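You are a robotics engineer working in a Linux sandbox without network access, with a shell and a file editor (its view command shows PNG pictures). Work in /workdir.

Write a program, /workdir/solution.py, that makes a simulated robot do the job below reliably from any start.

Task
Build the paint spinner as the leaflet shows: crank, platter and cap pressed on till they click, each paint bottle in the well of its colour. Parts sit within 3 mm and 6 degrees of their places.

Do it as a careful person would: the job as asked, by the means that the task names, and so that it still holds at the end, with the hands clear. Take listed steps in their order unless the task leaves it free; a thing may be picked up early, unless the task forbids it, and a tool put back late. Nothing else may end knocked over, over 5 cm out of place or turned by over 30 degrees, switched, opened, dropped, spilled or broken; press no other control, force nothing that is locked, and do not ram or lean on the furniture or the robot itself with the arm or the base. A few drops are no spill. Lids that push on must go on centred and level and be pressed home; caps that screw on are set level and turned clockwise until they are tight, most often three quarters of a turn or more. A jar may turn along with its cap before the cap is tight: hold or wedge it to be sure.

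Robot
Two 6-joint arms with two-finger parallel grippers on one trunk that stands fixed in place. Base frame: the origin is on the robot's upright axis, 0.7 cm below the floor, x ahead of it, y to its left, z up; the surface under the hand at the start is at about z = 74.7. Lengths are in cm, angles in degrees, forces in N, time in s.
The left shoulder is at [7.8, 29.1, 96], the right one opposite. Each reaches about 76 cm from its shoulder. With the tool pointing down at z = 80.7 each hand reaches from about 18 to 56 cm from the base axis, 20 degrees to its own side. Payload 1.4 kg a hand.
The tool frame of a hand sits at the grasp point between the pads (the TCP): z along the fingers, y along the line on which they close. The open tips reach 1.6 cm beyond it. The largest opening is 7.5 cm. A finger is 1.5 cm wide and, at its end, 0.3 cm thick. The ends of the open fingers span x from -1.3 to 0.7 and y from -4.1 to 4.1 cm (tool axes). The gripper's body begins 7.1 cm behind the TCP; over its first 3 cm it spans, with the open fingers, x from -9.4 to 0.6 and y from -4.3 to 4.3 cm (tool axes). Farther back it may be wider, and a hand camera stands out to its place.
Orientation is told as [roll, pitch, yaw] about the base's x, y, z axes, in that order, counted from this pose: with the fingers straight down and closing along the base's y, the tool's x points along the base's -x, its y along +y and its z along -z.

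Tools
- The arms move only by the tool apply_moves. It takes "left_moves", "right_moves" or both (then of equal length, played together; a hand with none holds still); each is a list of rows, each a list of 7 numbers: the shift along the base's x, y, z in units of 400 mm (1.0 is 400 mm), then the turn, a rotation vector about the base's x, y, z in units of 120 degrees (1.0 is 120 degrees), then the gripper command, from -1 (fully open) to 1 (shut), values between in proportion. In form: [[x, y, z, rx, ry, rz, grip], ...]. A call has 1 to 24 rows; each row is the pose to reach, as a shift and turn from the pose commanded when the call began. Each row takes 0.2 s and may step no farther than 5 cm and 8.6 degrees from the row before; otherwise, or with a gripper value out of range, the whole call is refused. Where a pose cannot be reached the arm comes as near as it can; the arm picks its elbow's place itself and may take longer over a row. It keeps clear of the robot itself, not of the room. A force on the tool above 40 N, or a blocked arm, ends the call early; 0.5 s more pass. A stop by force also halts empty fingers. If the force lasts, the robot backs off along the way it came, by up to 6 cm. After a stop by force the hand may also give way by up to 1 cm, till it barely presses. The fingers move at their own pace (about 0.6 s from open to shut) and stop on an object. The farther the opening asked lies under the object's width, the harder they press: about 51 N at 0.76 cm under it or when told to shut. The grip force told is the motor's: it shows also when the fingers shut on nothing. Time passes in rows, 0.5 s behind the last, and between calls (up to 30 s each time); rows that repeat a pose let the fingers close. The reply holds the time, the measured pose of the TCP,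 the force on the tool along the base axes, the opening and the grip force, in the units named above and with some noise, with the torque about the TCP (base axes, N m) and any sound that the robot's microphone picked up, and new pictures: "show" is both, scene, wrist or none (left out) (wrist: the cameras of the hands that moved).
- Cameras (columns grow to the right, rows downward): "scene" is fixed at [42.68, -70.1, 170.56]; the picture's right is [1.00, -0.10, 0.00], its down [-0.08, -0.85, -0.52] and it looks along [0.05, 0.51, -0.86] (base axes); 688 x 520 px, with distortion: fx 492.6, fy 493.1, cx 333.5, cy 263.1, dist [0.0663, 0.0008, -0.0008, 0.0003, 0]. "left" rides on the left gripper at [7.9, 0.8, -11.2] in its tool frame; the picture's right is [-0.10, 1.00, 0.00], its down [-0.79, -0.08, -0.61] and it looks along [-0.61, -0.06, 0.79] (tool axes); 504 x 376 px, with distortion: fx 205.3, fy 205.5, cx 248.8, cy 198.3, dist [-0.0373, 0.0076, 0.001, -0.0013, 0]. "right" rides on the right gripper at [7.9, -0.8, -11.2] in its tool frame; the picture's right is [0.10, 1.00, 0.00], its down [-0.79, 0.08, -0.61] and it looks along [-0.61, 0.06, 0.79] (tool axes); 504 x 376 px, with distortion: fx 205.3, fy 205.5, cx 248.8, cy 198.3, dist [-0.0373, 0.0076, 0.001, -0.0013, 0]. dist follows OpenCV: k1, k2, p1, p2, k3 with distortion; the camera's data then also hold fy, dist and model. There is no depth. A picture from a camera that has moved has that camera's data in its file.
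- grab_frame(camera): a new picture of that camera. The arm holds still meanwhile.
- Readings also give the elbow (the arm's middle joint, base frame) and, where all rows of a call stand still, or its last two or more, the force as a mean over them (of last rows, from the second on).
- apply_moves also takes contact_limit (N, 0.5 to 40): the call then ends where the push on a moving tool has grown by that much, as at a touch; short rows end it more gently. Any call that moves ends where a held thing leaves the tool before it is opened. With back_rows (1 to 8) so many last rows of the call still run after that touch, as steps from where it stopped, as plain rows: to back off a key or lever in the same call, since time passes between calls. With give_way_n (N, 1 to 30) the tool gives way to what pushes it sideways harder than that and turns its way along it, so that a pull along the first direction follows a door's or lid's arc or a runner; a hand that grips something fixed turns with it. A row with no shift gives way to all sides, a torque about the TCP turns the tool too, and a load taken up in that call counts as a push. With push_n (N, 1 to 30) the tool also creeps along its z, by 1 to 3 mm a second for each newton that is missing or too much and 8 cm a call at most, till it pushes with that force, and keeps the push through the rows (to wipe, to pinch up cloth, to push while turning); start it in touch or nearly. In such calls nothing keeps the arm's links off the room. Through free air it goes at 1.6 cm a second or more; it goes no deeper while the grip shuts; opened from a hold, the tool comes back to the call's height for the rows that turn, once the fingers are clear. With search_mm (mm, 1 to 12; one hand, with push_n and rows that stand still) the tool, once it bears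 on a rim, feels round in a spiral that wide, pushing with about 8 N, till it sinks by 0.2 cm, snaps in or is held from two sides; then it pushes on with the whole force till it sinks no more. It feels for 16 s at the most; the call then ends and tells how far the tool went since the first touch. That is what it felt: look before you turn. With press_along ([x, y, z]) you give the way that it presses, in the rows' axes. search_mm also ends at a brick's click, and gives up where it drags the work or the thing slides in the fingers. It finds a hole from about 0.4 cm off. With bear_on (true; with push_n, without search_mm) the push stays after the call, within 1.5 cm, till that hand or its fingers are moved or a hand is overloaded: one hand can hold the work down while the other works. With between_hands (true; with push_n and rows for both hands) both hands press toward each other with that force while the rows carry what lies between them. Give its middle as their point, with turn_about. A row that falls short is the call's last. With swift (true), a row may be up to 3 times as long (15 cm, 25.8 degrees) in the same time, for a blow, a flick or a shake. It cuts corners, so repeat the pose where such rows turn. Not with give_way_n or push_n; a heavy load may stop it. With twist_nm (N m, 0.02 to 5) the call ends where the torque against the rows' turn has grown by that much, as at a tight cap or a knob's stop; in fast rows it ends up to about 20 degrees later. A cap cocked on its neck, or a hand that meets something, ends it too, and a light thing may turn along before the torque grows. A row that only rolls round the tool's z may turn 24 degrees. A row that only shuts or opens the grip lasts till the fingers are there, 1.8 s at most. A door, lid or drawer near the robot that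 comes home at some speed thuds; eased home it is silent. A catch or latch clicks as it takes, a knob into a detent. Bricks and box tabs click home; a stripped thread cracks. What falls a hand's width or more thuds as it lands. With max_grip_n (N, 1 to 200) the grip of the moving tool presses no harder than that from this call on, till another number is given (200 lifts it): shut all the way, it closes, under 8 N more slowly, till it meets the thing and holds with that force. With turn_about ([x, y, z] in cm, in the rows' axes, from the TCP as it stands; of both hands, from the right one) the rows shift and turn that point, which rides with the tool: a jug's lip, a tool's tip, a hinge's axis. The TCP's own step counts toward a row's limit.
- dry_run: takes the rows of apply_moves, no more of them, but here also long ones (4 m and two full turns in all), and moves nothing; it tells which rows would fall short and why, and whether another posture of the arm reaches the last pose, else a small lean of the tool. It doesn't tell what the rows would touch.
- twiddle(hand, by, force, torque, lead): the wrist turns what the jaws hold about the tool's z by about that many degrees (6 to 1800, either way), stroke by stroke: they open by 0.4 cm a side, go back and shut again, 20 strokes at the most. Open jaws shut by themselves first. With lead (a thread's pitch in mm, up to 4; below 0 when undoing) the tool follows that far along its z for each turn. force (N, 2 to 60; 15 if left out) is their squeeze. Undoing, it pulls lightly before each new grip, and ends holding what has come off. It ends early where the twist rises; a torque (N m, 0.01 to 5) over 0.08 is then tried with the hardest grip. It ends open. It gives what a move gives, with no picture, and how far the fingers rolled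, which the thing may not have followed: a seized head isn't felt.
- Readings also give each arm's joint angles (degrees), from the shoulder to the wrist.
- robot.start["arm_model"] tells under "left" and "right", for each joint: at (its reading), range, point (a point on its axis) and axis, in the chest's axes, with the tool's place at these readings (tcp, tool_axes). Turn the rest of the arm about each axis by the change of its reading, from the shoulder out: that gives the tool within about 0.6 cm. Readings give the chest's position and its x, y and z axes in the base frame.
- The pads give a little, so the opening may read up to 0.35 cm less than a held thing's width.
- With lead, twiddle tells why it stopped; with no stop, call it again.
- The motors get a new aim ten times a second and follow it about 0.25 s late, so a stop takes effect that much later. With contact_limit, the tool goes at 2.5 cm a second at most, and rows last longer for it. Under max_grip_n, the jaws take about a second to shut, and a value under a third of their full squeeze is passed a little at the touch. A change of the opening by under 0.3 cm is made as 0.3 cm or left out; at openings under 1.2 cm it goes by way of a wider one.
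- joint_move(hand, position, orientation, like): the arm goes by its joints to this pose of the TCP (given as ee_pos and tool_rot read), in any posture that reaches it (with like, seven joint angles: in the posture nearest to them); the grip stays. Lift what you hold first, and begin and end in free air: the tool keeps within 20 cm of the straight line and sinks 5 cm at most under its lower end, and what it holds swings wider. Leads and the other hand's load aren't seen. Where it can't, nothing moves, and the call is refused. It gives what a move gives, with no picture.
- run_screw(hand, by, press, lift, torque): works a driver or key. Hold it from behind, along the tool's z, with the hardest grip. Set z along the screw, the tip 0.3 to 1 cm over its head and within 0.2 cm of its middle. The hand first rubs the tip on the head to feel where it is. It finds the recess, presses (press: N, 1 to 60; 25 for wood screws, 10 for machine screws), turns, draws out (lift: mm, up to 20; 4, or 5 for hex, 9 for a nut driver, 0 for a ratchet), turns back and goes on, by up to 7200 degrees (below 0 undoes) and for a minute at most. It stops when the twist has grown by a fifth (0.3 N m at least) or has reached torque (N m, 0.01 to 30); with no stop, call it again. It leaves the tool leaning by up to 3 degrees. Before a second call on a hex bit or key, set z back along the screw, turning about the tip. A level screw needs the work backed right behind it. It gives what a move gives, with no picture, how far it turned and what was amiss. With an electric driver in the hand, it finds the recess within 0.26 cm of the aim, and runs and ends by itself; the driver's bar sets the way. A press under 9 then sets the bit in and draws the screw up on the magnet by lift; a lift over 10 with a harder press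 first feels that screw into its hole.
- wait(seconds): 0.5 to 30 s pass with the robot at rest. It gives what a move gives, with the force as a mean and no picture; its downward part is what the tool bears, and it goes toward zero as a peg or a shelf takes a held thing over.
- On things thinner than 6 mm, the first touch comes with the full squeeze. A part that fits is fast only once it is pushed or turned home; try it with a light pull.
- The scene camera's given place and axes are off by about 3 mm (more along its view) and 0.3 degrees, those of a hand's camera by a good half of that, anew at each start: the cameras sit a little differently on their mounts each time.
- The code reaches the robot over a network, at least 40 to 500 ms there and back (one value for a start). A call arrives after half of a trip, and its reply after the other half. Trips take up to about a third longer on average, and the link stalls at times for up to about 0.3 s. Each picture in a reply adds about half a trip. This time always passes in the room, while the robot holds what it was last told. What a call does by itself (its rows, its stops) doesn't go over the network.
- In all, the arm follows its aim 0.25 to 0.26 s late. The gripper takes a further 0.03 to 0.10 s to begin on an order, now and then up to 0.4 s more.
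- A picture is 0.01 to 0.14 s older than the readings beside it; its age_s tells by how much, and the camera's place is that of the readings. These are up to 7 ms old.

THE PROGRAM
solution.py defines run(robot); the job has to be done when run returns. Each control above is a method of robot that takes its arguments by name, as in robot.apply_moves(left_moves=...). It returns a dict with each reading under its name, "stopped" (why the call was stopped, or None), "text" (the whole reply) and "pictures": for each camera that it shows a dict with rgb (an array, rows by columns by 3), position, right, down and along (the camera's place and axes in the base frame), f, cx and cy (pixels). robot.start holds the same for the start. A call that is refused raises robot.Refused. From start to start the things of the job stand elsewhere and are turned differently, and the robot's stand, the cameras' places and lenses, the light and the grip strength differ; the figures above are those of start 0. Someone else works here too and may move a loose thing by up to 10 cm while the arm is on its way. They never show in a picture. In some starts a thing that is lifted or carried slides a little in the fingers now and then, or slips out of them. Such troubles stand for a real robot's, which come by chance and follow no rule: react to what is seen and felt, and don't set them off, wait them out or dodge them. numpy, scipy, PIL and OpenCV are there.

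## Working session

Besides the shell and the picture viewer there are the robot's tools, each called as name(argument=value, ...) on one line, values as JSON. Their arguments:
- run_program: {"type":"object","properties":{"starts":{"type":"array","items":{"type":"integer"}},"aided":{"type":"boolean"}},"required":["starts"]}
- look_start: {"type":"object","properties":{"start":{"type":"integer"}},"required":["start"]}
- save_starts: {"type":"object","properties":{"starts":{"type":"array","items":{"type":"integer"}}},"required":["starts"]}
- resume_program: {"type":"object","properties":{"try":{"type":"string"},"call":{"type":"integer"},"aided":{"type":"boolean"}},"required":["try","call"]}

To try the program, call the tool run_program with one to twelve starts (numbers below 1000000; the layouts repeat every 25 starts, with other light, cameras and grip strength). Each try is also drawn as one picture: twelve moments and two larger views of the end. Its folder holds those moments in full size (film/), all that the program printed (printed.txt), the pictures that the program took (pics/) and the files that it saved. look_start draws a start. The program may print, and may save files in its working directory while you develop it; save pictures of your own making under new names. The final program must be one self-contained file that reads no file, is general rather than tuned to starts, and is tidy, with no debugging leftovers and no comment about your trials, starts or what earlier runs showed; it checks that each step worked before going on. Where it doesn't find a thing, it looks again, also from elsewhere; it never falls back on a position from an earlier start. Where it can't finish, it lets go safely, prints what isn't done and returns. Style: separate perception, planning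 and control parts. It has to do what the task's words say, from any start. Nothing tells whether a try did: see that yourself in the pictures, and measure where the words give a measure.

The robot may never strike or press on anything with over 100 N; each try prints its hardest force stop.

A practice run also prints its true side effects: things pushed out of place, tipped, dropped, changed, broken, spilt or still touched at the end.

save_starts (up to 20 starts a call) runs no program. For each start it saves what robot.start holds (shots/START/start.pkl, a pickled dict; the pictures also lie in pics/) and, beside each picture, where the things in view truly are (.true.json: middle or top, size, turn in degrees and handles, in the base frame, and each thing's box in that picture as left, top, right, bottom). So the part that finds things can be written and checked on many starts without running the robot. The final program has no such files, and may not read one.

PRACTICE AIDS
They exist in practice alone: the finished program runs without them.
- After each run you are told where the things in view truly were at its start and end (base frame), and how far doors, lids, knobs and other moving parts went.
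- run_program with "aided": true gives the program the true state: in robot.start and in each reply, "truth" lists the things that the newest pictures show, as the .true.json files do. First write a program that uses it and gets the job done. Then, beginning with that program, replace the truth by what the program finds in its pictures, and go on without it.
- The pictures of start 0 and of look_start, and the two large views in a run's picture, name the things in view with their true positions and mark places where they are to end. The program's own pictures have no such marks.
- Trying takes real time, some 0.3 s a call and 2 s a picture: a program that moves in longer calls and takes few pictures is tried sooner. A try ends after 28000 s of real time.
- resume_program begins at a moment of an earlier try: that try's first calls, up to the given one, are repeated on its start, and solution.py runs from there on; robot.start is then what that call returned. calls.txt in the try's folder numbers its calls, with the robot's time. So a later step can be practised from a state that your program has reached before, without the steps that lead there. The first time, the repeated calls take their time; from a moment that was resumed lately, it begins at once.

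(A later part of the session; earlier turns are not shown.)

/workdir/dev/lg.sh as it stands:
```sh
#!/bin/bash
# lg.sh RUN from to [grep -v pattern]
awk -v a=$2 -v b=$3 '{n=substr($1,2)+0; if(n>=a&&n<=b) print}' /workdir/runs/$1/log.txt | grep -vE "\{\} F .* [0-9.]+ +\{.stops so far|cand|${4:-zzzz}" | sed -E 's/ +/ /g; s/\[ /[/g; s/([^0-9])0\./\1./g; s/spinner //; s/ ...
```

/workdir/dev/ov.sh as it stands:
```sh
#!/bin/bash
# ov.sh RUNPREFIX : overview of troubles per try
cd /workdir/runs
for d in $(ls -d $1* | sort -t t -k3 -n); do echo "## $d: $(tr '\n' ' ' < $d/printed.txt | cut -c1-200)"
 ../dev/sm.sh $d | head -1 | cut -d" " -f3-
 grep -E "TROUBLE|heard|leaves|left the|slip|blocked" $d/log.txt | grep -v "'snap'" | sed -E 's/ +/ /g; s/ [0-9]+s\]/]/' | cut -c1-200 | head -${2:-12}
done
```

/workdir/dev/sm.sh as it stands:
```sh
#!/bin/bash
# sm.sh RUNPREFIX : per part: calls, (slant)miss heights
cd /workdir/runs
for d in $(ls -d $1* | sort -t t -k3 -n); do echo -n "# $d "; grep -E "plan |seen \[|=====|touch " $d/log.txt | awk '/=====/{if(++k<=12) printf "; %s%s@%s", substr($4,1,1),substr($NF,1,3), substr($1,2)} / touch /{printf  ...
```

run_program(starts=[18,10,19,21,22,23,24,5,14,2], aided=true)

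```text
start 18: the program ran to its end; ended at 726 s after 471 calls; force stops 0; side effects: none; picture: runs/029_start18/film.png
truly, at the start (base frame, cm): spinner base middle [48.3, 15.8, 76.9], turned -91.0 degrees; red gear middle [62.8, -1.0, 77.1], turned 99.0 degrees; yellow gear middle [57.5, -12.4, 75.8], turned -48.0 degrees; blue gear middle [63.2, -32.7, 76.7], turned 96.0 degrees; gear bridge middle [42.0, -13.5, 76.7], turned -90.0 degrees; splash guard middle [54.8, 62.0, 76.7], turned 108.0 degrees; round card middle [40.0, 40.4, 76.9], turned -95.0 degrees; red paint bottle middle [33.3, -31.8, 78.0], turned 139.0 degrees; yellow paint bottle middle [25.9, -6.3, 78.0], turned 171.0 degrees; blue paint bottle middle [33.6, 7.4, 78.0], turned -7.0 degrees; orange crank middle [30.7, -26.9, 75.3], turned -116.0 degrees; black platter middle [52.6, 44.2, 76.4], turned 1.0 degrees; purple cap middle [30.1, 21.2, 75.2], turned -3.0 degrees; bowl board middle [46.6, 46.7, 75.8], turned -95.0 degrees; gear board middle [42.5, -13.5, 75.0], turned -90.0 degrees
truly, at the end (base frame, cm): spinner base middle [48.3, 15.8, 76.9], turned -91.0 degrees; yellow gear middle [50.8, 17.2, 77.3], turned 174.0 degrees; blue gear middle [50.7, 10.3, 78.8], turned -74.0 degrees; gear bridge middle [50.8, 15.0, 79.7], turned -91.0 degrees; splash guard middle [51.0, 21.7, 81.7], turned 20.0 degrees; round card middle [50.8, 21.7, 83.1], turned -89.0 degrees; red paint bottle middle [42.1, 14.9, 80.0], turned -167.0 degrees; yellow paint bottle middle [42.0, 9.9, 80.0], turned 150.0 degrees; blue paint bottle middle [41.9, 5.0, 80.0], turned -9.0 degrees; orange crank middle [50.8, 9.0, 82.6], turned -88.0 degrees; black platter middle [50.8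, 21.8, 83.1], turned -23.0 degrees; purple cap middle [50.8, 21.8, 84.5], turned 4.0 degrees; bowl board middle [46.6, 46.7, 75.8], turned -95.0 degrees
The paint spinner is built.

start 10: the program ran to its end; ended at 847 s after 533 calls; force stops 0; side effects: none; picture: runs/029_start10/film.png
truly, at the start (base frame, cm): spinner base middle [51.5, -2.8, 76.6], turned -91.0 degrees; red gear middle [37.4, -6.1, 76.9], turned 62.0 degrees; yellow gear middle [56.0, -32.8, 75.7], turned -89.0 degrees; blue gear middle [68.9, -36.0, 76.5], turned -25.0 degrees; gear bridge middle [46.5, -34.5, 76.5], turned -89.0 degrees; splash guard middle [57.9, 42.0, 76.6], turned -41.0 degrees; round card middle [38.3, 22.9, 76.6], turned -86.0 degrees; red paint bottle middle [27.9, -39.8, 75.0], turned -91.0 degrees; yellow paint bottle middle [44.8, -55.1, 77.8], turned 72.0 degrees; blue paint bottle middle [29.6, -17.2, 77.8], turned -109.0 degrees; orange crank middle [36.9, -32.7, 75.4], turned -108.0 degrees; black platter middle [51.2, 23.9, 76.2], turned -86.0 degrees; purple cap middle [39.2, 32.0, 75.7], turned -114.0 degrees; gear board middle [47.0, -34.5, 74.7], turned -89.0 degrees; bowl board middle [43.7, 30.1, 75.6], turned -86.0 degrees
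truly, at the end (base frame, cm): spinner base middle [51.5, -2.8, 76.6], turned -91.0 degrees; yellow gear middle [54.0, -1.4, 77.0], turned 141.0 degrees; blue gear middle [53.9, -8.3, 78.6], turned 161.0 degrees; gear bridge middle [54.1, -3.7, 79.5], turned -91.0 degrees; splash guard middle [54.3, 3.1, 81.5], turned -77.0 degrees; round card middle [54.2, 3.2, 82.8], turned -178.0 degrees; red paint bottle middle [45.4, -3.7, 79.8], turned 60.0 degrees; yellow paint bottle middle [45.2, -8.7, 79.8], turned 152.0 degrees; blue paint bottle middle [45.1, -13.7, 79.8], turned -115.0 degrees; orange crank middle [53.9, -9.6, 82.4], turned -93.0 degrees; black platter middle [54.2, 3.1, 82.9], turned -100.0 degrees; purple cap middle [54.2, 3.1, 84.2], turned -142.0 degrees; gear board middle [47.0, -34.6, 74.7], turned -89.0 degrees
The paint spinner is built.

start 19: the program ran to its end; ended at 841 s after 533 calls; force stops 0; side effects: none; picture: runs/029_start19/film.png
truly, at the start (base frame, cm): spinner base middle [46.9, 0.6, 76.6], turned -94.0 degrees; red gear middle [43.9, -48.4, 76.9], turned 83.0 degrees; yellow gear middle [51.4, -29.9, 75.7], turned -95.0 degrees; blue gear middle [50.2, -38.9, 77.3], turned -95.0 degrees; gear bridge middle [41.9, -30.6, 76.5], turned -95.0 degrees; splash guard middle [53.6, 47.1, 76.7], turned 63.0 degrees; round card middle [43.6, 26.2, 76.7], turned -88.0 degrees; red paint bottle middle [28.3, -48.3, 77.8], turned 108.0 degrees; yellow paint bottle middle [46.2, -55.4, 77.8], turned 78.0 degrees; blue paint bottle middle [25.6, -24.1, 77.8], turned -127.0 degrees; orange crank middle [60.4, -25.1, 74.6], turned -90.0 degrees; black platter middle [56.6, 26.6, 76.2], turned -88.0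 degrees; purple cap middle [62.0, 10.6, 74.9], turned 159.0 degrees; bowl board middle [49.4, 33.2, 75.6], turned -88.0 degrees; gear board middle [42.4, -30.7, 74.7], turned -95.0 degrees
truly, at the end (base frame, cm): spinner base middle [46.9, 0.6, 76.6], turned -94.0 degrees; yellow gear middle [49.5, 1.8, 77.0], turned 90.0 degrees; blue gear middle [49.0, -5.1, 78.6], turned 84.0 degrees; gear bridge middle [49.4, -0.4, 79.5], turned -94.0 degrees; splash guard middle [49.8, 6.4, 81.5], turned -11.0 degrees; round card middle [49.8, 6.4, 82.8], turned -103.0 degrees; red paint bottle middle [40.7, 0.0, 79.8], turned 151.0 degrees; yellow paint bottle middle [40.3, -5.0, 79.8], turned 148.0 degrees; blue paint bottle middle [39.9, -9.9, 79.8], turned -105.0 degrees; orange crank middle [48.9, -6.4, 82.4], turned -96.0 degrees; black platter middle [49.8, 6.4, 82.9], turned 179.0 degrees; purple cap middle [49.8, 6.4, 84.3], turned -174.0 degrees
The paint spinner is built.

start 21: the program ran to its end; ended at 1267 s after 721 calls; force stops 6, the hardest at 56 N; side effects: none; picture: runs/029_start21/film.png
truly, at the start (base frame, cm): spinner base middle [48.2, -2.2, 77.4], turned -95.0 degrees; red gear middle [33.4, 3.4, 77.6], turned -111.0 degrees; yellow gear middle [26.4, -40.8, 76.2], turned -112.0 degrees; blue gear middle [57.7, -26.1, 78.0], turned -124.0 degrees; gear bridge middle [43.2, -30.7, 77.2], turned -96.0 degrees; splash guard middle [56.8, 45.3, 77.4], turned 170.0 degrees; round card middle [46.1, 24.4, 77.4], turned -86.0 degrees; red paint bottle middle [32.3, -6.8, 78.5], turned -36.0 degrees; yellow paint bottle middle [23.2, -28.9, 75.8], turned -97.0 degrees; blue paint bottle middle [33.4, -12.6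, 78.5], turned 142.0 degrees; orange crank middle [33.0, 12.4, 75.3], turned -27.0 degrees; black platter middle [63.4, 22.7, 76.9], turned 129.0 degrees; purple cap middle [34.0, 38.1, 75.7], turned -99.0 degrees; bowl board middle [51.7, 31.6, 76.3], turned -86.0 degrees; gear board middle [43.7, -30.8, 75.4], turned -96.0 degrees
truly, at the end (base frame, cm): spinner base middle [48.2, -2.2, 77.4], turned -95.0 degrees; yellow gear middle [50.8, -1.0, 77.8], turned -128.0 degrees; blue gear middle [50.2, -7.8, 79.3], turned 97.0 degrees; gear bridge middle [50.7, -3.2, 80.2], turned -96.0 degrees; splash guard middle [51.4, 3.5, 82.2], turned 118.0 degrees; round card middle [51.3, 3.6, 83.5], turned -94.0 degrees; red paint bottle middle [42.0, -2.6, 80.5], turned -28.0 degrees; yellow paint bottle middle [41.6, -7.6, 80.5], turned 94.0 degrees; blue paint bottle middle [41.0, -12.6, 80.5], turned 138.0 degrees; orange crank middle [50.0, -9.2, 83.1], turned -99.0 degrees; black platter middle [51.3, 3.6, 83.6], turned 107.0 degrees; purple cap middle [51.3, 3.6, 85.0], turned -151.0 degrees; gear board middle [43.8, -30.8, 75.4], turned -96.0 degrees
The paint spinner is built.

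start 22: the program ran to its end; ended at 946 s after 484 calls; force stops 0; side effects: none; picture: runs/029_start22/film.png
truly, at the start (base frame, cm): spinner base middle [49.8, 2.8, 76.8], turned -93.0 degrees; red gear middle [33.2, 0.6, 77.0], turned -177.0 degrees; yellow gear middle [62.6, -18.5, 75.5], turned -87.0 degrees; blue gear middle [32.1, -41.5, 77.3], turned 90.0 degrees; gear bridge middle [45.7, -27.8, 76.6], turned -90.0 degrees; splash guard middle [53.6, 45.8, 76.8], turned 12.0 degrees; round card middle [42.0, 29.2, 76.8], turned -85.0 degrees; red paint bottle middle [67.2, -33.2, 77.9], turned -92.0 degrees; yellow paint bottle middle [59.1, -49.4, 77.9], turned -1.0 degrees; blue paint bottle middle [64.5, -37.8, 75.2], turned -89.0 degrees; orange crank middle [32.5, -16.7, 75.4], turned 0.0 degrees; black platter middle [54.9, 30.3, 76.3], turned -85.0 degrees; purple cap middle [29.7, 35.5, 75.1], turned 132.0 degrees; bowl board middle [47.3, 36.5, 75.7], turned -85.0 degrees; gear board middle [46.2, -27.8, 74.9], turned -90.0 degrees
truly, at the end (base frame, cm): spinner base middle [49.8, 2.8, 76.8], turned -93.0 degrees; yellow gear middle [52.3, 4.1, 77.2], turned 111.0 degrees; blue gear middle [52.0, -2.8, 78.7], turned 16.0 degrees; gear bridge middle [52.2, 1.8, 79.6], turned -93.0 degrees; splash guard middle [52.5, 8.6, 81.6], turned -35.0 degrees; round card middle [52.6, 8.6, 83.0], turned -115.0 degrees; red paint bottle middle [43.6, 2.1, 79.9], turned -21.0 degrees; yellow paint bottle middle [43.3, -3.0, 79.9], turned 68.0 degrees; blue paint bottle middle [43.1, -8.0, 79.9], turned -112.0 degrees; orange crank middle [51.9, -4.1, 82.5], turned -96.0 degrees; black platter middle [52.6, 8.6,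 83.0], turned -114.0 degrees; purple cap middle [52.6, 8.6, 84.4], turned 64.0 degrees; bowl board middle [47.3, 36.5, 75.7], turned -85.0 degrees
The paint spinner is built.

start 23: the program ran to its end; ended at 262 s after 207 calls; force stops 0; side effects: none; picture: runs/029_start23/film.png
truly, at the start (base frame, cm): spinner base middle [57.9, 13.1, 77.4], turned -89.0 degrees; red gear middle [41.3, 15.5, 77.6], turned -115.0 degrees; yellow gear middle [36.1, -3.5, 76.2], turned -83.0 degrees; blue gear middle [49.5, -38.3, 77.2], turned 174.0 degrees; gear bridge middle [52.2, -16.0, 77.2], turned -88.0 degrees; splash guard middle [52.4, 60.2, 77.4], turned -118.0 degrees; round card middle [45.2, 40.5, 77.4], turned -89.0 degrees; red paint bottle middle [41.4, -12.3, 79.3], turned 123.0 degrees; yellow paint bottle middle [38.3, -35.3, 78.5], turned -153.0 degrees; blue paint bottle middle [71.6, -13.2, 78.5], turned -5.0 degrees; orange crank middle [41.1, 0.7, 75.3], turned 80.0 degrees; black platter middle [58.2, 40.8, 76.9], turned -89.0 degrees; purple cap middle [38.6, 23.2, 75.7], turned -31.0 degrees; gear board middle [52.7, -16.0, 75.5], turned -88.0 degrees
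truly, at the end (base frame, cm): spinner base middle [57.7, 13.3, 77.4], turned -88.0 degrees; red gear middle [60.0, 19.3, 79.7], turned -98.0 degrees; yellow gear middle [60.2, 14.8, 77.8], turned 43.0 degrees; blue gear middle [60.4, 7.9, 79.3], turned -161.0 degrees; gear bridge middle [52.2, -16.0, 77.2], turned -88.0 degrees; splash guard middle [52.4, 60.2, 77.4], turned -118.0 degrees; round card middle [45.2, 40.5, 77.4], turned -89.0 degrees; red paint bottle middle [41.4, -12.3, 79.3], turned 123.0 degrees; yellow paint bottle middle [38.3, -35.3, 78.5], turned -153.0 degrees; blue paint bottle middle [71.6, -13.2, 78.5], turned -5.0 degrees; orange crank middle [41.2, 0.8, 75.3], turned 83.0 degrees; black platter middle [58.2, 40.8, 76.9], turned -89.0 degrees; purple cap middle [38.6, 23.2, 75.7], turned -31.0 degrees; bowl board middle [51.0, 47.4, 76.3], turned -89.0 degrees
Stopped: no grip on the gear bridge is in reach.
Not done: gear bridge, orange crank, splash guard, black platter, round card, purple cap, blue paint bottle, yellow paint bottle, red paint bottle.

start 24: the program ran to its end; ended at 687 s after 442 calls; force stops 0; side effects: none; picture: runs/029_start24/film.png
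truly, at the start (base frame, cm): spinner base middle [49.2, -4.5, 77.5], turned -87.0 degrees; red gear middle [27.5, -32.9, 77.8], turned 1.0 degrees; yellow gear middle [74.1, -36.2, 75.8], turned 100.0 degrees; blue gear middle [61.6, -46.4, 77.4], turned 173.0 degrees; gear bridge middle [42.9, -34.6, 77.4], turned -93.0 degrees; splash guard middle [59.4, 41.7, 77.6], turned -38.0 degrees; round card middle [42.0, 25.3, 77.6], turned -103.0 degrees; red paint bottle middle [30.2, -13.1, 78.7], turned -25.0 degrees; yellow paint bottle middle [30.8, -40.9, 79.5], turned -5.0 degrees; blue paint bottle middle [45.5, -54.7, 78.7], turned 60.0 degrees; orange crank middle [32.4, -2.8, 75.5], turned 129.0 degrees; black platter middle [58.0, 19.6, 77.1], turned -4.0 degrees; purple cap middle [34.7, 4.5, 75.8], turned -137.0 degrees; gear board middle [43.4, -34.6, 75.6], turned -93.0 degrees; bowl board middle [49.3, 30.6, 76.5], turned -103.0 degrees
truly, at the end (base frame, cm): spinner base middle [49.3, -4.5, 77.5], turned -87.0 degrees; blue gear middle [52.0, -9.8, 79.5], turned 2.0 degrees; gear bridge middle [51.8, -5.1, 80.4], turned -87.0 degrees; splash guard middle [51.4, 1.7, 82.4], turned -78.0 degrees; round card middle [51.4, 1.6, 83.7], turned -113.0 degrees; red paint bottle middle [43.1, -5.9, 80.7], turned -20.0 degrees; yellow paint bottle middle [43.3, -10.8, 80.7], turned 79.0 degrees; blue paint bottle middle [43.6, -15.8, 80.7], turned 115.0 degrees; orange crank middle [52.0, -11.1, 83.3], turned -91.0 degrees; black platter middle [51.4, 1.6, 83.8], turned -30.0 degrees; purple cap middle [51.4, 1.6, 85.2], turned -140.0 degrees; gear board middle [43.4, -34.6, 75.6], turned -93.0 degrees
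The paint spinner is built.

start 5: the program ran to its end; ended at 960 s after 581 calls; force stops 0; side effects: none; picture: runs/029_start5/film.png
truly, at the start (base frame, cm): spinner base middle [47.8, -5.4, 77.1], turned -90.0 degrees; red gear middle [37.4, -35.8, 78.2], turned -34.0 degrees; yellow gear middle [63.1, -15.3, 75.4], turned -7.0 degrees; blue gear middle [60.7, -47.9, 77.6], turned -59.0 degrees; gear bridge middle [45.1, -34.3, 77.0], turned -91.0 degrees; splash guard middle [63.2, 38.6, 77.2], turned -139.0 degrees; round card middle [43.8, 24.8, 77.2], turned -96.0 degrees; red paint bottle middle [47.0, -52.9, 78.3], turned 93.0 degrees; yellow paint bottle middle [44.0, -52.2, 75.6], turned -178.0 degrees; blue paint bottle middle [32.8, -28.8, 79.1], turned 147.0 degrees; orange crank middle [61.9, -38.0, 75.1], turned 126.0 degrees; black platter middle [56.3, 21.3, 76.7], turned 92.0 degrees; purple cap middle [31.5, 3.7, 75.4], turned -169.0 degrees; gear board middle [45.6, -34.3, 75.2], turned -91.0 degrees; bowl board middle [50.4, 31.0, 76.1], turned -96.0 degrees
truly, at the end (base frame, cm): spinner base middle [47.8, -5.4, 77.1], turned -90.0 degrees; blue gear middle [50.2, -10.8, 79.1], turned 135.0 degrees; gear bridge middle [50.3, -6.2, 80.0], turned -90.0 degrees; splash guard middle [50.2, 0.6, 82.0], turned -167.0 degrees; round card middle [50.2, 0.6, 83.3], turned -134.0 degrees; red paint bottle middle [41.6, -6.4, 80.3], turned 157.0 degrees; yellow paint bottle middle [41.6, -11.4, 80.3], turned -93.0 degrees; blue paint bottle middle [41.5, -16.4, 80.3], turned 169.0 degrees; orange crank middle [50.1, -12.2, 82.9], turned -95.0 degrees; black platter middle [50.3, 0.6, 83.4], turned 70.0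 degrees; purple cap middle [50.3, 0.6, 84.8], turned -128.0 degrees; gear board middle [45.6, -34.1, 75.2], turned -91.0 degrees
The paint spinner is built.

start 14: the program ran to its end; ended at 864 s after 616 calls; force stops 0; side effects: none; picture: runs/029_start14/film.png
truly, at the start (base frame, cm): spinner base middle [50.5, 3.1, 77.9], turned -84.0 degrees; red gear middle [33.6, -37.4, 78.2], turned -34.0 degrees; yellow gear middle [67.5, -15.0, 76.2], turned -55.0 degrees; blue gear middle [64.7, -36.5, 78.6], turned -157.0 degrees; gear bridge middle [49.9, -28.2, 77.8], turned -84.0 degrees; splash guard middle [40.7, 45.5, 78.0], turned -101.0 degrees; round card middle [38.7, 27.9, 78.0], turned -80.0 degrees; red paint bottle middle [38.3, -46.7, 76.3], turned 5.0 degrees; yellow paint bottle middle [62.1, -24.1, 79.9], turned 143.0 degrees; blue paint bottle middle [36.3, -9.4, 79.1], turned -134.0 degrees; orange crank middle [33.4, -31.1, 75.9], turned -133.0 degrees; black platter middle [51.5, 30.2, 77.5], turned -80.0 degrees; purple cap middle [35.2, 4.1, 76.2], turned -12.0 degrees; bowl board middle [43.4, 35.6, 76.9], turned -80.0 degrees; gear board middle [50.4, -28.2, 76.0], turned -84.0 degrees
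truly, at the end (base frame, cm): spinner base middle [50.5, 3.1, 77.9], turned -84.0 degrees; blue gear middle [53.6, -2.1, 79.9], turned 15.0 degrees; gear bridge middle [53.1, 2.6, 80.8], turned -84.0 degrees; splash guard middle [52.3, 9.3, 82.8], turned -145.0 degrees; round card middle [52.3, 9.3, 84.1], turned -126.0 degrees; red paint bottle middle [44.4, 1.4, 81.1], turned 160.0 degrees; yellow paint bottle middle [45.0, -3.6, 81.1], turned -169.0 degrees; blue paint bottle middle [45.5, -8.6, 81.1], turned -138.0 degrees; orange crank middle [53.7, -3.4, 83.7], turned -87.0 degrees; black platter middle [52.3, 9.3, 84.2], turned -109.0 degrees; purple cap middle [52.3, 9.3, 85.6], turned 19.0 degrees; bowl board middle [43.4, 35.6, 76.9], turned -80.0 degrees
The paint spinner is built.

start 2: the program ran to its end; ended at 774 s after 466 calls; force stops 0; side effects: none; picture: runs/029_start2/film.png
truly, at the start (base frame, cm): spinner base middle [53.2, -1.2, 77.8], turned -93.0 degrees; red gear middle [29.7, -23.1, 78.1], turned 105.0 degrees; yellow gear middle [69.3, -20.6, 76.1], turned 129.0 degrees; blue gear middle [62.4, -47.8, 78.2], turned -123.0 degrees; gear bridge middle [48.1, -31.5, 77.7], turned -93.0 degrees; splash guard middle [60.6, 42.7, 77.9], turned 0.0 degrees; round card middle [47.5, 23.7, 77.9], turned -90.0 degrees; red paint bottle middle [36.7, -22.1, 79.8], turned 73.0 degrees; yellow paint bottle middle [43.0, -49.1, 79.0], turned -101.0 degrees; blue paint bottle middle [37.0, -1.4, 79.0], turned -13.0 degrees; orange crank middle [33.6, -14.4, 75.8], turned 60.0 degrees; black platter middle [35.4, 8.5, 76.6], turned 170.0 degrees; purple cap middle [49.5, 34.4, 76.9], turned -172.0 degrees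; gear board middle [48.6, -31.5, 75.9], turned -93.0 degrees; bowl board middle [53.5, 30.5, 76.8], turned -90.0 degrees
truly, at the end (base frame, cm): spinner base middle [53.2, -1.2, 77.8], turned -93.0 degrees; yellow gear middle [55.8, 0.1, 78.2], turned -24.0 degrees; blue gear middle [55.4, -6.8, 79.8], turned 91.0 degrees; gear bridge middle [55.7, -2.2, 80.7], turned -93.0 degrees; splash guard middle [56.0, 4.6, 82.7], turned -52.0 degrees; round card middle [56.0, 4.6, 84.0], turned -123.0 degrees; red paint bottle middle [46.9, -1.9, 81.0], turned 116.0 degrees; yellow paint bottle middle [46.8, -6.9, 81.0], turned -22.0 degrees; blue paint bottle middle [46.4, -12.0, 81.0], turned -33.0 degrees; orange crank middle [55.3, -8.2, 83.6], turned -94.0 degrees; black platter middle [56.0, 4.6, 84.1], turned 175.0 degrees; purple cap middle [56.0, 4.6, 85.5], turned 150.0 degrees
The paint spinner is built.
```

```bash
cd /workdir && dev/ov.sh 029 14; grep -h "bridge way" runs/029_start*/log.txt | awk '{printf "%s/%s/%s ", $5,$6,$NF}'; echo; grep -E "ON BASE" runs/029_start5/log.txt | tail -9 | cut -c1-120
```

```text
## 029_start2: The paint spinner is built. 
; rgea@46; ygea@73; bgea@99; gbri@123; ocra@155 v t; sgua@237; bpla@268; rcar@296 t; pcap@345; bbot@373; ybot@401; rbot@431
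## 029_start5: The paint spinner is built. 
; rgea@46; ygea@69; bgea@95; gbri@125; ocra@151 v t; sgua@229; bpla@254; rcar@282 t t t; pcap@371; bbot@395; ybot@419 v t t; rbot@493
## 029_start10: The paint spinner is built. 
; rgea@60 1.6; ygea@86; bgea@113; gbri@138 2.4; ocra@175 v t; sgua@256; bpla@286 1.3; rcar@313 t t; pcap@387; bbot@416; ybot@441; rbot@466 v
## 029_start14: The paint spinner is built. 
; rgea@46 2.1 2.0; ygea@82; bgea@109; gbri@135 3.6 3.8 3.7 3.7 3.7 3.8 3.8 3.7 3.7 3.8; ocra@265 v t; sgua@346; bpla@373; rcar@404 t t t; pcap@482; bbot@509; ybot@539; rbot@563 v
[224] TROUBLE the gear bridge does not go onto its seat
## 029_start18: The paint spinner is built. 
; rgea@46; ygea@76; bgea@105; gbri@131; ocra@162 v t; sgua@254; bpla@283; rcar@314 t; pcap@360; bbot@385; ybot@414; rbot@437
## 029_start19: The paint spinner is built. 
; rgea@46 2.6; ygea@72; bgea@98; gbri@125; ocra@150 v v t; sgua@257; bpla@284; rcar@312 t; pcap@356 t; bbot@397 1.4 1.1 1.7; ybot@473; rbot@500
[435] TROUBLE the blue paint bottle is not seen in the hand
## 029_start21: The paint spinner is built. 
; rgea@63; ygea@86 t t t; bgea@162; gbri@192 0.7; ocra@224 t; sgua@300; bpla@327; rcar@354 t; pcap@411 1.8 1.8 1.8 1.8 1.8 1.8 1.8 1.8 1.8 1.8 1.8 1.8 1.9 1.8 1.8 1.8 1.8 1.9 1.8 1.8; bbot@578; ybot@602 v; rbot@648
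[533] TROUBLE the purple cap does not go onto its seat
## 029_start22: The paint spinner is built. 
; rgea@46; ygea@75; bgea@102; gbri@130; ocra@157 t; sgua@225; bpla@252; rcar@277 t; pcap@331; bbot@360 v; ybot@412; rbot@443
## 029_start23: Stopped: no grip on the gear bridge is in reach. Not done: gear bridge, orange crank, splash guard, black platter, round card, purple cap, blue paint bottle, yellow paint bottle, red paint bottle. 
; rgea@60 2.6 2.1 2.4 1.3 1.5; ygea@114; bgea@142; gbri@172
[174] TROUBLE no grip on the gear bridge is in reach
[178] TROUBLE no grip on the gear bridge is in reach
[182] TROUBLE no grip on the gear bridge is in reach
[186] TROUBLE no grip on the gear bridge is in reach
[190] TROUBLE no grip on the gear bridge is in reach
[194] TROUBLE no grip on the gear bridge is in reach
[198] TROUBLE no grip on the gear bridge is in reach
[202] TROUBLE no grip on the gear bridge is in reach
[206] TROUBLE no grip on the gear bridge is in reach
## 029_start24: The paint spinner is built. 
; rgea@46; ygea@73 v; bgea@103; gbri@128; ocra@153 v t; sgua@238; bpla@265; rcar@290 t; pcap@330; bbot@355; ybot@382; rbot@406
0.94/0.92/0.6 0.99/0.76/-0.2 0.92/0.89/0.5 0.99/0.76/-0.4 0.90/0.84/-0.2 0.93/0.81/-0.5 0.97/0.93/-0.0 0.87/0.84/-0.5 0.97/0.84/0.6 0.91/0.82/1.1 0.98/0.80/0.2 0.95/0.91/1.3 0.96/0.76/-0.1 0.99/0.86/0.2 0.98/0.77/0.0 1.00/0.91/1.5 0.99/0.78/0.6 0.92/0.90/-0.7 0.89/0.84/-0.7 0.88/0.85/-0.7 0.92/0.85/-0.8 0.91/0.84/-0.6 0.90/0.85/-0.5 0.89/0.85/-0.5 0.90/0.85/-0.5 0.92/0.82/-0.5 0.91/0.86/-0.5 0.92/0.86/-0.6 0.91/0.86/-0.7 0.90/0.84/-0.6 0.93/0.86/-0.8 0.90/0.84/-0.8 0.89/0.84/-0.8 0.90/0.84/-0.8 0.91/0.84/-0.8 0.95/0.89/0.5 1.00/0.76/-0.1 0.99/0.89/0.2 0.91/0.90/0.2 1.00/0.77/-0.3 
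[546 910s] ON BASE [-0.04 -0.01 -0.06] 0.42 -4.87 T [ 1.3  -0.22  0.05] tilt 0 yaw -5
[553 921s] ON BASE [-0.01 -0.04  0.02] 1.09 -4.06 T [ 1.3  -0.22  0.05] tilt 0 yaw -5
[560 932s] ON BASE [-0.01 -0.04 -0.  ] 0.70 -4.28 T [ 1.3  -0.22  0.05] tilt 0 yaw -5
[567 942s] ON BASE [-0.05 -0.   -0.07] 0.24 -4.55 T [ 1.3  -0.22  0.05] tilt 0 yaw -5
[574 953s] ON BASE [-0.02 -0.05  0.02] 0.67 -4.27 T [ 1.3  -0.22  0.05] tilt 0 yaw -5
[575 953s] ON BASE [-0.04 -0.01  0.03] 0.28 81.64 T [-0.   -0.02  0.  ] tilt 0 yaw -38
[578 956s] ON BASE [-0.03  0.09 -0.13] 0.74 108.50 T [ 0.  -0.1  0. ] tilt 0 yaw -101
[579 956s] ON BASE [ 0.01  0.12 -0.03] 0.49 -159.96 T [0. 0. 0.] tilt 0 yaw -3
[580 956s] ON BASE [-0.21  0.2  -0.3 ] 1.26 121.46 T [0. 0. 0.] tilt 0 yaw -113
```

```bash
cd /workdir && dev/lg.sh 029_start21 411 470 "max_grip|track" 170 | head -50; echo ...; dev/lg.sh 029_start21 525 578 "max_grip|base base|track|push_n': [123]\} F [^s]*$" 170 | head -50; grep -n "stops\|above\|40 N" runs/029_start21/log.txt | cut -c1-220 | head
```

```text
[411] fit#165 base base .98 105 err [.04 -.25 .44] tilt .2/0 yaw -.8
[411] ON BASE [. -.1 .2] 1.17 -131.51 T [-.04 -.04 -.05] tilt 1 yaw -2
[411] ===== purple cap
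[411] plan purple cap left .46 slant 16.13 [16. 19. 137. 7. -. -5.] [. . 1.4] 4.36 None
[413] attitude 2 err [-.32 -.19 -.02] tilt 8.8/0 yaw .0
[413] plan purple cap left -.54 slant 10.16 [15. 24. 130. 16. 3. -1.] [. . 1.4] 4.36 None
[422] fit#169 held.8 purple cap .98 112 err [-.37 -.25 .24] tilt 3.2/0 yaw -.0
[422] held change [-.26 -.07 -.23] [1.48 -5.9 .98]
[424] fit#170 held.05 purple cap .91 111 err [.05 -.21 .41] tilt 1.9/2 yaw -.0
[424] fit#171 base base .98 131 err [-.01 -.29 .42] tilt .1/0 yaw -.7
[426] fit#172 held.05 purple cap .90 112 err [.11 -.15 .33] tilt .2/1 yaw .0
[426] fit#173 base base .99 128 err [-.02 -.22 .42] tilt .1/0 yaw -.6
[428] hover [-.31 -.63 1.87]
[429] . l 4 [. . .] {'push_n': 3} F [-2.9, 1.3, -.1] gap 2.43 56.30 
[430] fit#174 held.05 purple cap .90 111 err [.13 -.11 .33] tilt .3/1 yaw -.0
[430] fit#175 base base .97 125 err [.02 -.2 .41] tilt .2/0 yaw -.6
[430] seen [-.31 -.68 1.82] T [-.18 -.75 1.8 ] tilt 1 yaw -133
[431] . l 2 [. . .] {'push_n': 8, 'search_mm': 4} F [-4.9, 1.9, 7.0] gap 2.44 57.20 {'left hand out of reach, approached as far as the arm can': 'row 2 (row 2: joint 4 at
[432] . l 6 [. . .] {'push_n': 1} F [-4.5, 2.5, 1.9] gap 2.44 56.80 
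[433] fit#176 held.05 purple cap .88 112 err [-.06 -.21 .23] tilt 1.6/2 yaw -.0
[433] fit#177 held.8 purple cap .90 113 err [-. -.1 .35] tilt 3.4/2 yaw -.0
[433] fit#178 held3.0 purple cap .91 113 err [.02 -.06 .4 ] tilt 4.5/2 yaw -.0
[433] fit#179 base base 1.00 124 err [-.15 -.25 .32] tilt .1/0 yaw -.7
[433] seen [-.35 -.72 1.81] T [-.28 -.76 1.8 ] tilt 2 yaw -133
[436] fit#180 held.05 purple cap .88 112 err [.05 -.08 .32] tilt .4/1 yaw .0
[436] fit#181 held.8 purple cap .89 114 err [.11 .01 .42] tilt 2.6/1 yaw .0
[436] fit#182 held3.0 purple cap .90 116 err [.14 .09 .5 ] tilt 4.8/1 yaw .0
[436] fit#183 base base .99 130 err [-.04 -.19 .4 ] tilt .1/0 yaw -.5
[437] hover [-.26 -.7 1.78]
[438] . l 4 [. . .] {'push_n': 3} F [-3.7, 1.6, 2.3] gap 2.44 56.30 
[439] fit#184 held.05 purple cap .92 112 err [.11 -.15 .33] tilt .2/1 yaw .0
[439] fit#185 base base .98 124 err [-.04 -.21 .4 ] tilt .1/0 yaw -.6
[439] seen [-.28 -.77 1.83] T [-.17 -.85 1.8 ] tilt 1 yaw -132
[440] . l 2 [. . .] {'push_n': 8, 'search_mm': 4} F [-4.1, 2.4, 7.0] gap 2.44 56.40 {'the left tool went since the first touch': '[-.03, .0, -.01]'}
[441] . l 6 [. . .] {'push_n': 1} F [-5.7, 2.8, 1.0] gap 2.44 57.30 
[442] fit#186 held.05 purple cap .93 112 err [.06 -.14 .27] tilt .6/1 yaw .0
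[442] fit#187 base base .98 130 err [-.09 -.21 .36] tilt .2/0 yaw -.5
[442] seen [-.37 -.96 1.81] T [-.25 -1.06 1.8 ] tilt 1 yaw -133
[445] fit#188 held.05 purple cap .95 112 err [.1 -.1 .32] tilt .4/1 yaw -.0
[445] fit#189 base base .97 129 err [.04 -.17 .4 ] tilt .1/0 yaw -.5
[449] hover [-.34 -.72 1.74]
[450] . l 4 [. . .] {'push_n': 3} F [-2.0, .4, 5.7] gap 2.44 57.40 
[451] fit#190 held.05 purple cap .91 112 err [.05 -.08 .25] tilt .0/1 yaw .0
[451] fit#191 base base .99 120 err [-.05 -.13 .31] tilt .2/0 yaw -.6
[451] seen [-.28 -.63 1.84] T [-.19 -.65 1.8 ] tilt 1 yaw -132
[452] . l 2 [. . .] {'push_n': 8, 'search_mm': 4} F [3.9, -1.6, 11.5] gap 2.44 56.70 {'left hand out of reach, approached as far as the arm can': 'row 2 (row 2: joint 4 a
[453] . l 6 [. . .] {'push_n': 1} F [-3.9, 2.6, 2.3] gap 2.44 56.90 
[454] fit#192 held.05 purple cap .95 112 err [-.05 .01 .29] tilt 2.5/3 yaw .0
[454] fit#193 base base .99 126 err [-.22 -.09 .3 ] tilt .3/0 yaw -.5
[454] seen [-.4 -.91 1.79] T [-.25 -1.06 1.7 ] tilt 3 yaw -133
...
[528] hover [-.23 -.94 1.75]
[530] fit#238 held.05 purple cap .94 112 err [.15 -.11 .35] tilt .4/1 yaw .0
[530] fit#239 base base .98 133 err [-.01 -.21 .42] tilt .1/0 yaw -.6
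[530] seen [-.3 -.95 1.84] T [-.15 -1.05 1.8 ] tilt 1 yaw -132
[531] . l 2 [. . .] {'push_n': 8, 'search_mm': 4} F [-4.5, 1.5, 6.8] gap 2.44 56.80 {'left hand out of reach, approached as far as the arm can': 'row 2 (row 2: joint 4 at
[533] fit#240 held.05 purple cap .93 112 err [.08 -.1 .31] tilt .3/1 yaw .0
[533] fit#241 base base .98 130 err [-.03 -.21 .39] tilt .0/0 yaw -.5
[533] seen [-.29 -1.01 1.84] T [-.15 -1.05 1.8 ] tilt 1 yaw -132
[533] TROUBLE the purple cap does not go onto its seat
[546] attitude 3 err [-.23 -.07 .39] tilt .1/0 yaw -.0
[546] plan purple cap left .45 slant 17.97 [-30. 28. 121. 12. -. -1.] [. . 1.4] 4.36 None
[549] attitude 4 err [-.19 . .27] tilt 1.1/0 yaw .0
[549] plan purple cap left -.58 slant 16.86 [-30. 29. 120. 13. 1. 5.] [. . 1.4] 4.36 None
[558] fit#246 held.8 purple cap .97 119 err [-.19 -.1 .37] tilt 1.2/0 yaw -.0
[560] fit#247 held.05 purple cap .97 119 err [-.14 -.22 .34] tilt .3/1 yaw .0
[560] fit#248 base base .92 264 err [-.05 -.28 .3 ] tilt .0/0 yaw -.8
[564] fit#249 held.05 purple cap .99 119 err [-.13 -.28 .55] tilt .5/0 yaw -.0
[564] fit#250 base base .96 263 err [-.03 -.38 .48] tilt .2/0 yaw -.7
[568] hover [. .01 2.05]
[572] fit#251 held.05 purple cap .98 119 err [-.13 -.26 .44] tilt .0/1 yaw .0
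[572] fit#252 base base .97 259 err [-.01 -.32 .4 ] tilt .1/0 yaw -.7
[572] seen [-.02 -.12 .27] T [.05 .07 .1 ] tilt 1 yaw -66
[573] . l 12 [. . .] {'push_n': 30} F [-4.1, 3.5, 27.1] gap 2.38 56.90 {'heard': 'snap'}
[578] fit#253 base base .95 252 err [-. -.25 .36] tilt .0/0 yaw -.7
[578] ON BASE [-.08 -.12 .15] .50 50.41 T [-.05 .06 . ] tilt 0 yaw -65
[578] ===== blue paint bottle
[578] plan blue paint bottle right .00 slant 9.39 [31. 27. 115. 30. -. -3.] [. . 4.4] 4.82 None
```

```bash
cd /workdir && cat src/h_control.py; grep -E "^\[(42[3-9]|43[0-7]) " runs/029_start21/log.txt | grep -v fit# | cut -c1-420; sed -n 1,3p runs/029_start21/calls.txt | cut -c1-200
```

```text
# =====================================================================
# Control: one arm, in true (calibrated) poses
# =====================================================================

class Trouble(Exception):
    """A step did not work."""


class Link:
    """The robot, its latest readings, and how many parts it has heard click home and not pop out again."""

    def __init__(self, robot):
        self.robot, self.readings = robot, dict(robot.start)
        self.tints = {camera: [] for camera in (*HANDS, "scene")}
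        self.clicks = 0

    def _call(self, control, **arguments):
        try:
            reply = control(**arguments)
        except self.robot.Refused as refusal:
            raise Trouble(f"a call was refused: {refusal}") from refusal
        DEV.reply(arguments.get('camera', arguments), reply)  #DEV
        heard = str(reply.get("heard"))
        self.clicks += heard.count("snap") + heard.count("click") - heard.count("pop")
        return reply

    def move(self, **arguments):
        reply = self._call(self.robot.apply_moves, **arguments)
        self.readings.update(reply)
        return reply

    def picture(self, camera):
        return Picture(self._call(self.robot.grab_frame, camera=camera)["pictures"][camera], self.tints[camera])


class Arm:
    def __init__(self, link, hand):
        self.link, self.hand = link, hand
        first = link.picture(hand)
        self.model = ArmModel(hand, inv(self.reading) @ first.told)
        self.command, self.opening = self.reading, FULL_OPENING
        self.parked = False

    def read(self, name):
        return self.link.readings[f"{self.hand}_{name}"]

    @property
    def reading(self):
        turn = Rotation.from_euler("xyz", self.read("tool_rot"), degrees=True).as_matrix()
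        return pose(turn @ DOWN, self.read("ee_pos"))

    @property
    def joints(self):
        return solve_joints(self.hand, self.reading)[0]

    @property
    def tool(self):
        return self.model.tool_at(self.joints)

    @property
    def gap(self):
        return self.read("finger_gap")

    @property
    def springy(self):
        """A hand that slants gives way at the wrist as soon as it presses down."""
        return slant(self.tool) > 33

    def picture(self):
        picture, tool = self.link.picture(self.hand), self.tool
        picture.camera = tool @ self.model.mount
        picture.hand = [(fingers_shape(self.gap), tool), (PALM, tool)]
        return picture

    def _play(self, aims, **options):
        """Sends commanded poses as rows; tells whether they all ran without a stop."""
        grip = float(np.clip(1 - 2 * self.opening / FULL_OPENING, -1, 1))
        for first in range(0, len(aims), 24):
            chunk = aims[first:first + 24]
            steps = [difference(self.command, aim) for aim in chunk]
            rows = [[*map(float, shift / 40), *map(float, turn / 120), grip] for shift, turn in steps]
            stopped = self.link.move(**{f"{self.hand}_moves": rows}, **options)["stopped"]
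            if stopped or "push_n" in options:
                last = min([self.command] + chunk, key=lambda aim: stride(aim, self.reading, 1.0))
                self.command = pose(last[:3, :3], self.reading[:3, 3])
                return not stopped
            self.command = chunk[-1]
        return True

    def follow(self, path, pace=4.0, **options):
        """Goes through joint postures at a pace in cm a row, gently at both ends."""
        aims = [self.command] + [arm_points(self.hand, q)[2] for q in path]
        marks = np.cumsum([0] + [stride(a, b, pace) + 1e-9 for a, b in zip(aims, aims[1:])])
        steps = np.ones(math.ceil(marks[-1]))
        steps = np.concatenate([[0.3, 0.65], steps[1:], [0.65, 0.3]]) if len(steps) > 1 else steps
        stations = np.interp(np.cumsum(steps) / steps.sum() * marks[-1], marks, np.arange(len(aims)))
        index = np.minimum(stations.astype(int), len(aims) - 2)
        return self._play([blend(aims[k], aims[k + 1], at - k) for k, at in zip(index, stations)], **options)

    def glide(self, goal, pace=1.5, **options):
        """Goes to a tool pose on a straight line."""
        start = self.tool
        count = math.ceil(stride(start, goal, 1.5) + 1e-6)
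        path = [nearest_joints(self.model, blend(start, goal, (k + 1) / count)) for k in range(count)]
        return self.follow(path, pace, **options)

    def trim(self):
        """In free air: takes the lag of the joints into the estimate of the commanded pose."""
        self.command = blend(self.command, self.reading, 1.0 if stride(self.command, self.reading, 0.5) > 1 else 0.5)

    def settle(self, goal, tolerance, tries=3):
        """Goes to a tool pose in free air, and corrects what the soft joints leave over; gives the distance left."""
        goal = self.model.tool_at(nearest_joints(self.model, goal))
        for _ in range(tries):
            shift, turn = difference(self.tool, goal)
            if norm(shift) < tolerance and norm(turn) < 0.5 + 3 * tolerance:
                break
            self.glide(goal)
            self.trim()
        return norm(difference(self.tool, goal)[0])

    def feel_way(self, goal):
        """Goes to a tool pose unless something is in the way; friction alone can stop it for a moment."""
        stalls = 0
        while stalls < 2:
            left = stride(self.tool, goal, 0.3)
            if self.glide(goal, contact_limit=10 + 4 * stalls):
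                return True
            stalls += stride(self.tool, goal, 0.3) > left - 1
        return stride(self.tool, goal, 0.4) < 1

    def press(self, force, rows, **options):
        self._play([self.command] * rows, **downward(force), **options)

    def sink(self, depth, force=3):
        """Goes down till the tool bears lightly on something or the wrist gives, or by about a depth."""
        start, most_rows = self.tool, 4
        floor, before = start[2, 3] - depth, math.inf
        while floor < self.tool[2, 3] < before - 0.12 and angle_between(start[:3, 2], self.tool[:3, 2]) < 2.5:
            before = self.tool[2, 3]
            self.press(force, int(np.clip((before - floor) / 0.25, 4, most_rows)))
            most_rows = 6 if self.springy else 20

    def push(self, force, rows=2, **options):
        """Presses straight down, then eases off."""
        self.press(force, rows, **options)
        for _ in range(4):
            if self.read("ft_force")[2] < 5:
                break
            self.press(1, 6)

    def wipe(self, strokes):
        """Slides the fingertips to and fro where they bear, then lifts and opens them."""
        start, springy = self.tool, self.springy
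        for stroke in strokes:
            if angle_between(start[:3, 2], self.tool[:3, 2]) > 6:
                break
            goal = pose(start[:3, :3], self.tool[:3, 3] + stroke)
            if springy:
                self.glide(shifted(goal, -EZ * 0.3), 0.3)
            else:
                self.glide(goal, 0.12, **downward(2))
            DEV.note('wipe', stroke, *difference(start, self.tool))  #DEV
        self.settle(pose(start[:3, :3], self.tool[:3, 3] + EZ * 3.5), 0.6)
        self.set_opening(FULL_OPENING)

    def set_opening(self, opening, **options):
        if self.opening != min(opening, FULL_OPENING):
            self.opening = min(opening, FULL_OPENING)
            self._play([self.command] * 3, **options)


def downward(force):
    return {"push_n": force, "press_along": [0, 0, -1]}


def stride(a, b, pace):
    """How many rows lie between two poses at a pace in cm a row."""
    shift, turn = difference(a, b)
    return max(norm(shift) / pace, norm(turn) / min(7.5, 3 + 3 * pace))
[428 726s] hover [-0.31 -0.63  1.87]
[429 727s]   . l 4 [0. 0. 0.] {'push_n': 3} F [-2.9, 1.3, -0.1] gap 2.43 56.30  
[430 727s] seen [-0.31 -0.68  1.82] T [-0.18 -0.75  1.8 ] tilt 1 yaw -133
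[431 744s]   . l 2 [0. 0. 0.] {'push_n': 8, 'search_mm': 4} F [-4.9, 1.9, 7.0] gap 2.44 57.20  {'left hand out of reach, approached as far as the arm can': 'row 2 (row 2: joint 4 at its end (1 is at the shoulder); short by 0.0 cm and 0.0 degrees)', 'the left tool went since the first touch': '[-0.03, 0.0, -0.02]'}
[432 746s]   . l 6 [0. 0. 0.] {'push_n': 1} F [-4.5, 2.5, 1.9] gap 2.44 56.80  
[433 746s] seen [-0.35 -0.72  1.81] T [-0.28 -0.76  1.8 ] tilt 2 yaw -133
[437 750s] hover [-0.26 -0.7   1.78]
1 0.1 s grab_frame
2 0.3 s grab_frame
3 4.2 s apply_moves
```

```bash
cd /workdir && sed -n '/^HANDS/,$p' src/a_geom.py
```

```text
HANDS = ("left", "right")


def vec(*values):
    return np.array(values, float)


def norm(v):
    return float(np.linalg.norm(v))


def unit(v):
    v = np.asarray(v, float)
    return v / np.maximum(np.linalg.norm(v, axis=-1, keepdims=True), 1e-12)


def rot(rotvec):
    """Rotation matrix of a rotation vector in degrees."""
    return cv2.Rodrigues(np.radians(np.asarray(rotvec, float)))[0]


def rotvec_of(matrix):
    return Rotation.from_matrix(matrix[:3, :3]).as_rotvec(degrees=True)


def pose(rotation=None, position=None):
    out = np.eye(4)
    if rotation is not None:
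        out[:3, :3] = rotation
    if position is not None:
        out[:3, 3] = position
    return out


def spun(angle):
    return pose(rot(EZ * angle))


def inv(frame):
    return pose(frame[:3, :3].T, -frame[:3, :3].T @ frame[:3, 3])


def apply(frame, points):
    return np.asarray(points, float) @ frame[:3, :3].T + frame[:3, 3]


def shifted(frame, offset):
    return pose(frame[:3, :3], frame[:3, 3] + offset)


def turned(frame, rotvec, about):
    """The frame turned about a point, all in base axes."""
    r = rot(rotvec)
    return pose(r @ frame[:3, :3], r @ (frame[:3, 3] - about) + about)


def difference(a, b):
    """Shift and rotation vector, in base axes, that lead from pose a to pose b."""
    return b[:3, 3] - a[:3, 3], rotvec_of(b[:3, :3] @ a[:3, :3].T)


def blend(a, b, share):
    shift, turn = difference(a, b)
    return pose(rot(turn * share) @ a[:3, :3], a[:3, 3] + shift * share)


def angle_between(a, b):
    return math.degrees(math.atan2(norm(np.cross(a, b)), float(np.dot(a, b))))


def swing(a, b):
    """Shortest rotation vector that turns direction a into direction b."""
    return unit(np.cross(a, b)) * angle_between(a, b)


def heading(v):
    return math.degrees(math.atan2(v[1], v[0]))


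def levelled(frame, height):
    return shifted(spun(heading(frame[:3, 0])), vec(frame[0, 3], frame[1, 3], height))


def wrap(angle, period=360.0):
    return (angle + period / 2) % period - period / 2


# =====================================================================
# Arm kinematics
# =====================================================================

ARM_ROOT = {"left": vec(6, 30, 96), "right": vec(6, -30, 96)}
SHOULDER_OFFSET, UPPER_ARM, WRIST_DROP = 2.0, 26.4, 7.4
FOREARM, FOREARM_BEND = math.hypot(24.5, 6.0), math.degrees(math.atan2(6.0, 24.5))
WRIST_IN_TOOL = vec(-4.4, 0, -16.63)
JOINT_LOW = vec(-140, -88, 2, -88, -88, -118)
JOINT_HIGH = vec(140, 118, 175, 88, 88, 118)
LEAST_BEND = 9.0
TRUNK_FRONT, TRUNK_TOP, WRIST_ROOM = 17.5, 86.0, 4.6


def arm_points(hand, q):
    """Elbow, end of the forearm and tool pose at the joint angles q."""
    plane = rot(EZ * q[0])

    def link(length, lean):
        return plane @ vec(math.sin(math.radians(lean)), 0, math.cos(math.radians(lean))) * length

    elbow = ARM_ROOT[hand] + link(SHOULDER_OFFSET, 90) + link(UPPER_ARM, q[1])
    forearm = elbow + link(FOREARM, q[1] + q[2] - FOREARM_BEND)
    lean = q[1] + q[2] + q[3]
    r = plane @ rot(EY * (lean - 180)) @ rot(EX * q[4]) @ rot(EZ * q[5]) @ DOWN
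    return elbow, forearm, pose(r, forearm + link(WRIST_DROP, lean) - r @ WRIST_IN_TOOL)


def solve_joints(hand, tools, offsets=np.zeros(6)):
    """Joint readings for tool poses (..., 4, 4), and the degrees left to a straight elbow."""
    r = tools[..., :3, :3]
    wrist = tools[..., :3, 3] + r @ WRIST_IN_TOOL - ARM_ROOT[hand]
    turn = np.arctan2(wrist[..., 1], wrist[..., 0])
    m = r @ DOWN
    c, s = np.cos(turn)[..., None], np.sin(turn)[..., None]
    ahead, aside = c * m[..., 0, :] + s * m[..., 1, :], c * m[..., 1, :] - s * m[..., 0, :]
    lean = np.arctan2(ahead[..., 2], m[..., 2, 2]) + np.pi
    side = -np.arcsin(np.clip(aside[..., 2], -1, 1))
    roll = np.arctan2(aside[..., 0], aside[..., 1])
    out = np.hypot(wrist[..., 0], wrist[..., 1]) - SHOULDER_OFFSET - WRIST_DROP * np.sin(lean)
    up = wrist[..., 2] - WRIST_DROP * np.cos(lean)
    cosine = (out ** 2 + up ** 2 - UPPER_ARM ** 2 - FOREARM ** 2) / (2 * UPPER_ARM * FOREARM)
    least = math.radians(LEAST_BEND + max(offsets[2], 0))
    bend = np.arccos(np.clip(cosine, -1, math.cos(least)))
    shoulder = np.arctan2(out, up) - np.arctan2(FOREARM * np.sin(bend), UPPER_ARM + FOREARM * np.cos(bend))
    elbow = bend + math.radians(FOREARM_BEND)
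    q = np.degrees(np.stack([turn, shoulder, elbow, lean - shoulder - elbow, side, roll], -1)) - offsets
    return q, np.degrees(bend - least)


def wrist_room(hand, q):
    """How much nearer to the trunk the robot lets the end of its forearm come, at joint angles (..., 6)."""
    turn, upper, lower = np.radians([q[..., 0], q[..., 1], q[..., 1] + q[..., 2] - FOREARM_BEND])
    ahead = ARM_ROOT[hand][0] + np.cos(turn) * (SHOULDER_OFFSET + UPPER_ARM * np.sin(upper) + FOREARM * np.sin(lower))
    height = ARM_ROOT[hand][2] + UPPER_ARM * np.cos(upper) + FOREARM * np.cos(lower)
    return np.hypot(np.maximum(ahead - TRUNK_FRONT, 0), np.maximum(height - TRUNK_TOP, 0)) - WRIST_ROOM


def tool_rotation(yaw, lean, roll=0.0):
    """Fingers down, leaning ahead by lean, that lean pointing along the heading yaw."""
    return rot(EZ * yaw) @ rot(EX * roll) @ rot(-EY * lean) @ DOWN


class ArmModel:
    """Where a hand and its camera truly are at given readings.

    The errors are six joint offsets, a shift of the shoulder and a shift of the tool.
    """

    def __init__(self, hand, mount):
        self.hand, self.mount, self.errors = hand, mount, np.zeros(12)

    def tool_at(self, q, errors=None):
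        errors = self.errors if errors is None else errors
        return shifted(arm_points(self.hand, q + errors[:6])[2] @ pose(None, errors[9:]), errors[6:9])

    def joints_for(self, tools):
        """Joint readings for true tool poses, and the degrees left to the nearest limit."""
        ideal = pose(None, -self.errors[6:9]) @ tools @ pose(None, -self.errors[9:])
        q, bend = solve_joints(self.hand, ideal, self.errors[:6])
        bend = np.minimum(bend, solve_joints(self.hand, tools)[1])
        return q, np.min([np.minimum(q - JOINT_LOW, JOINT_HIGH - q).min(-1), 0.7 * bend, 6 * wrist_room(self.hand, q)], axis=0)

    def outward(self, point):
        """The level vector from the shoulder to a point."""
        return (point - ARM_ROOT[self.hand]) * (1, 1, 0)
```

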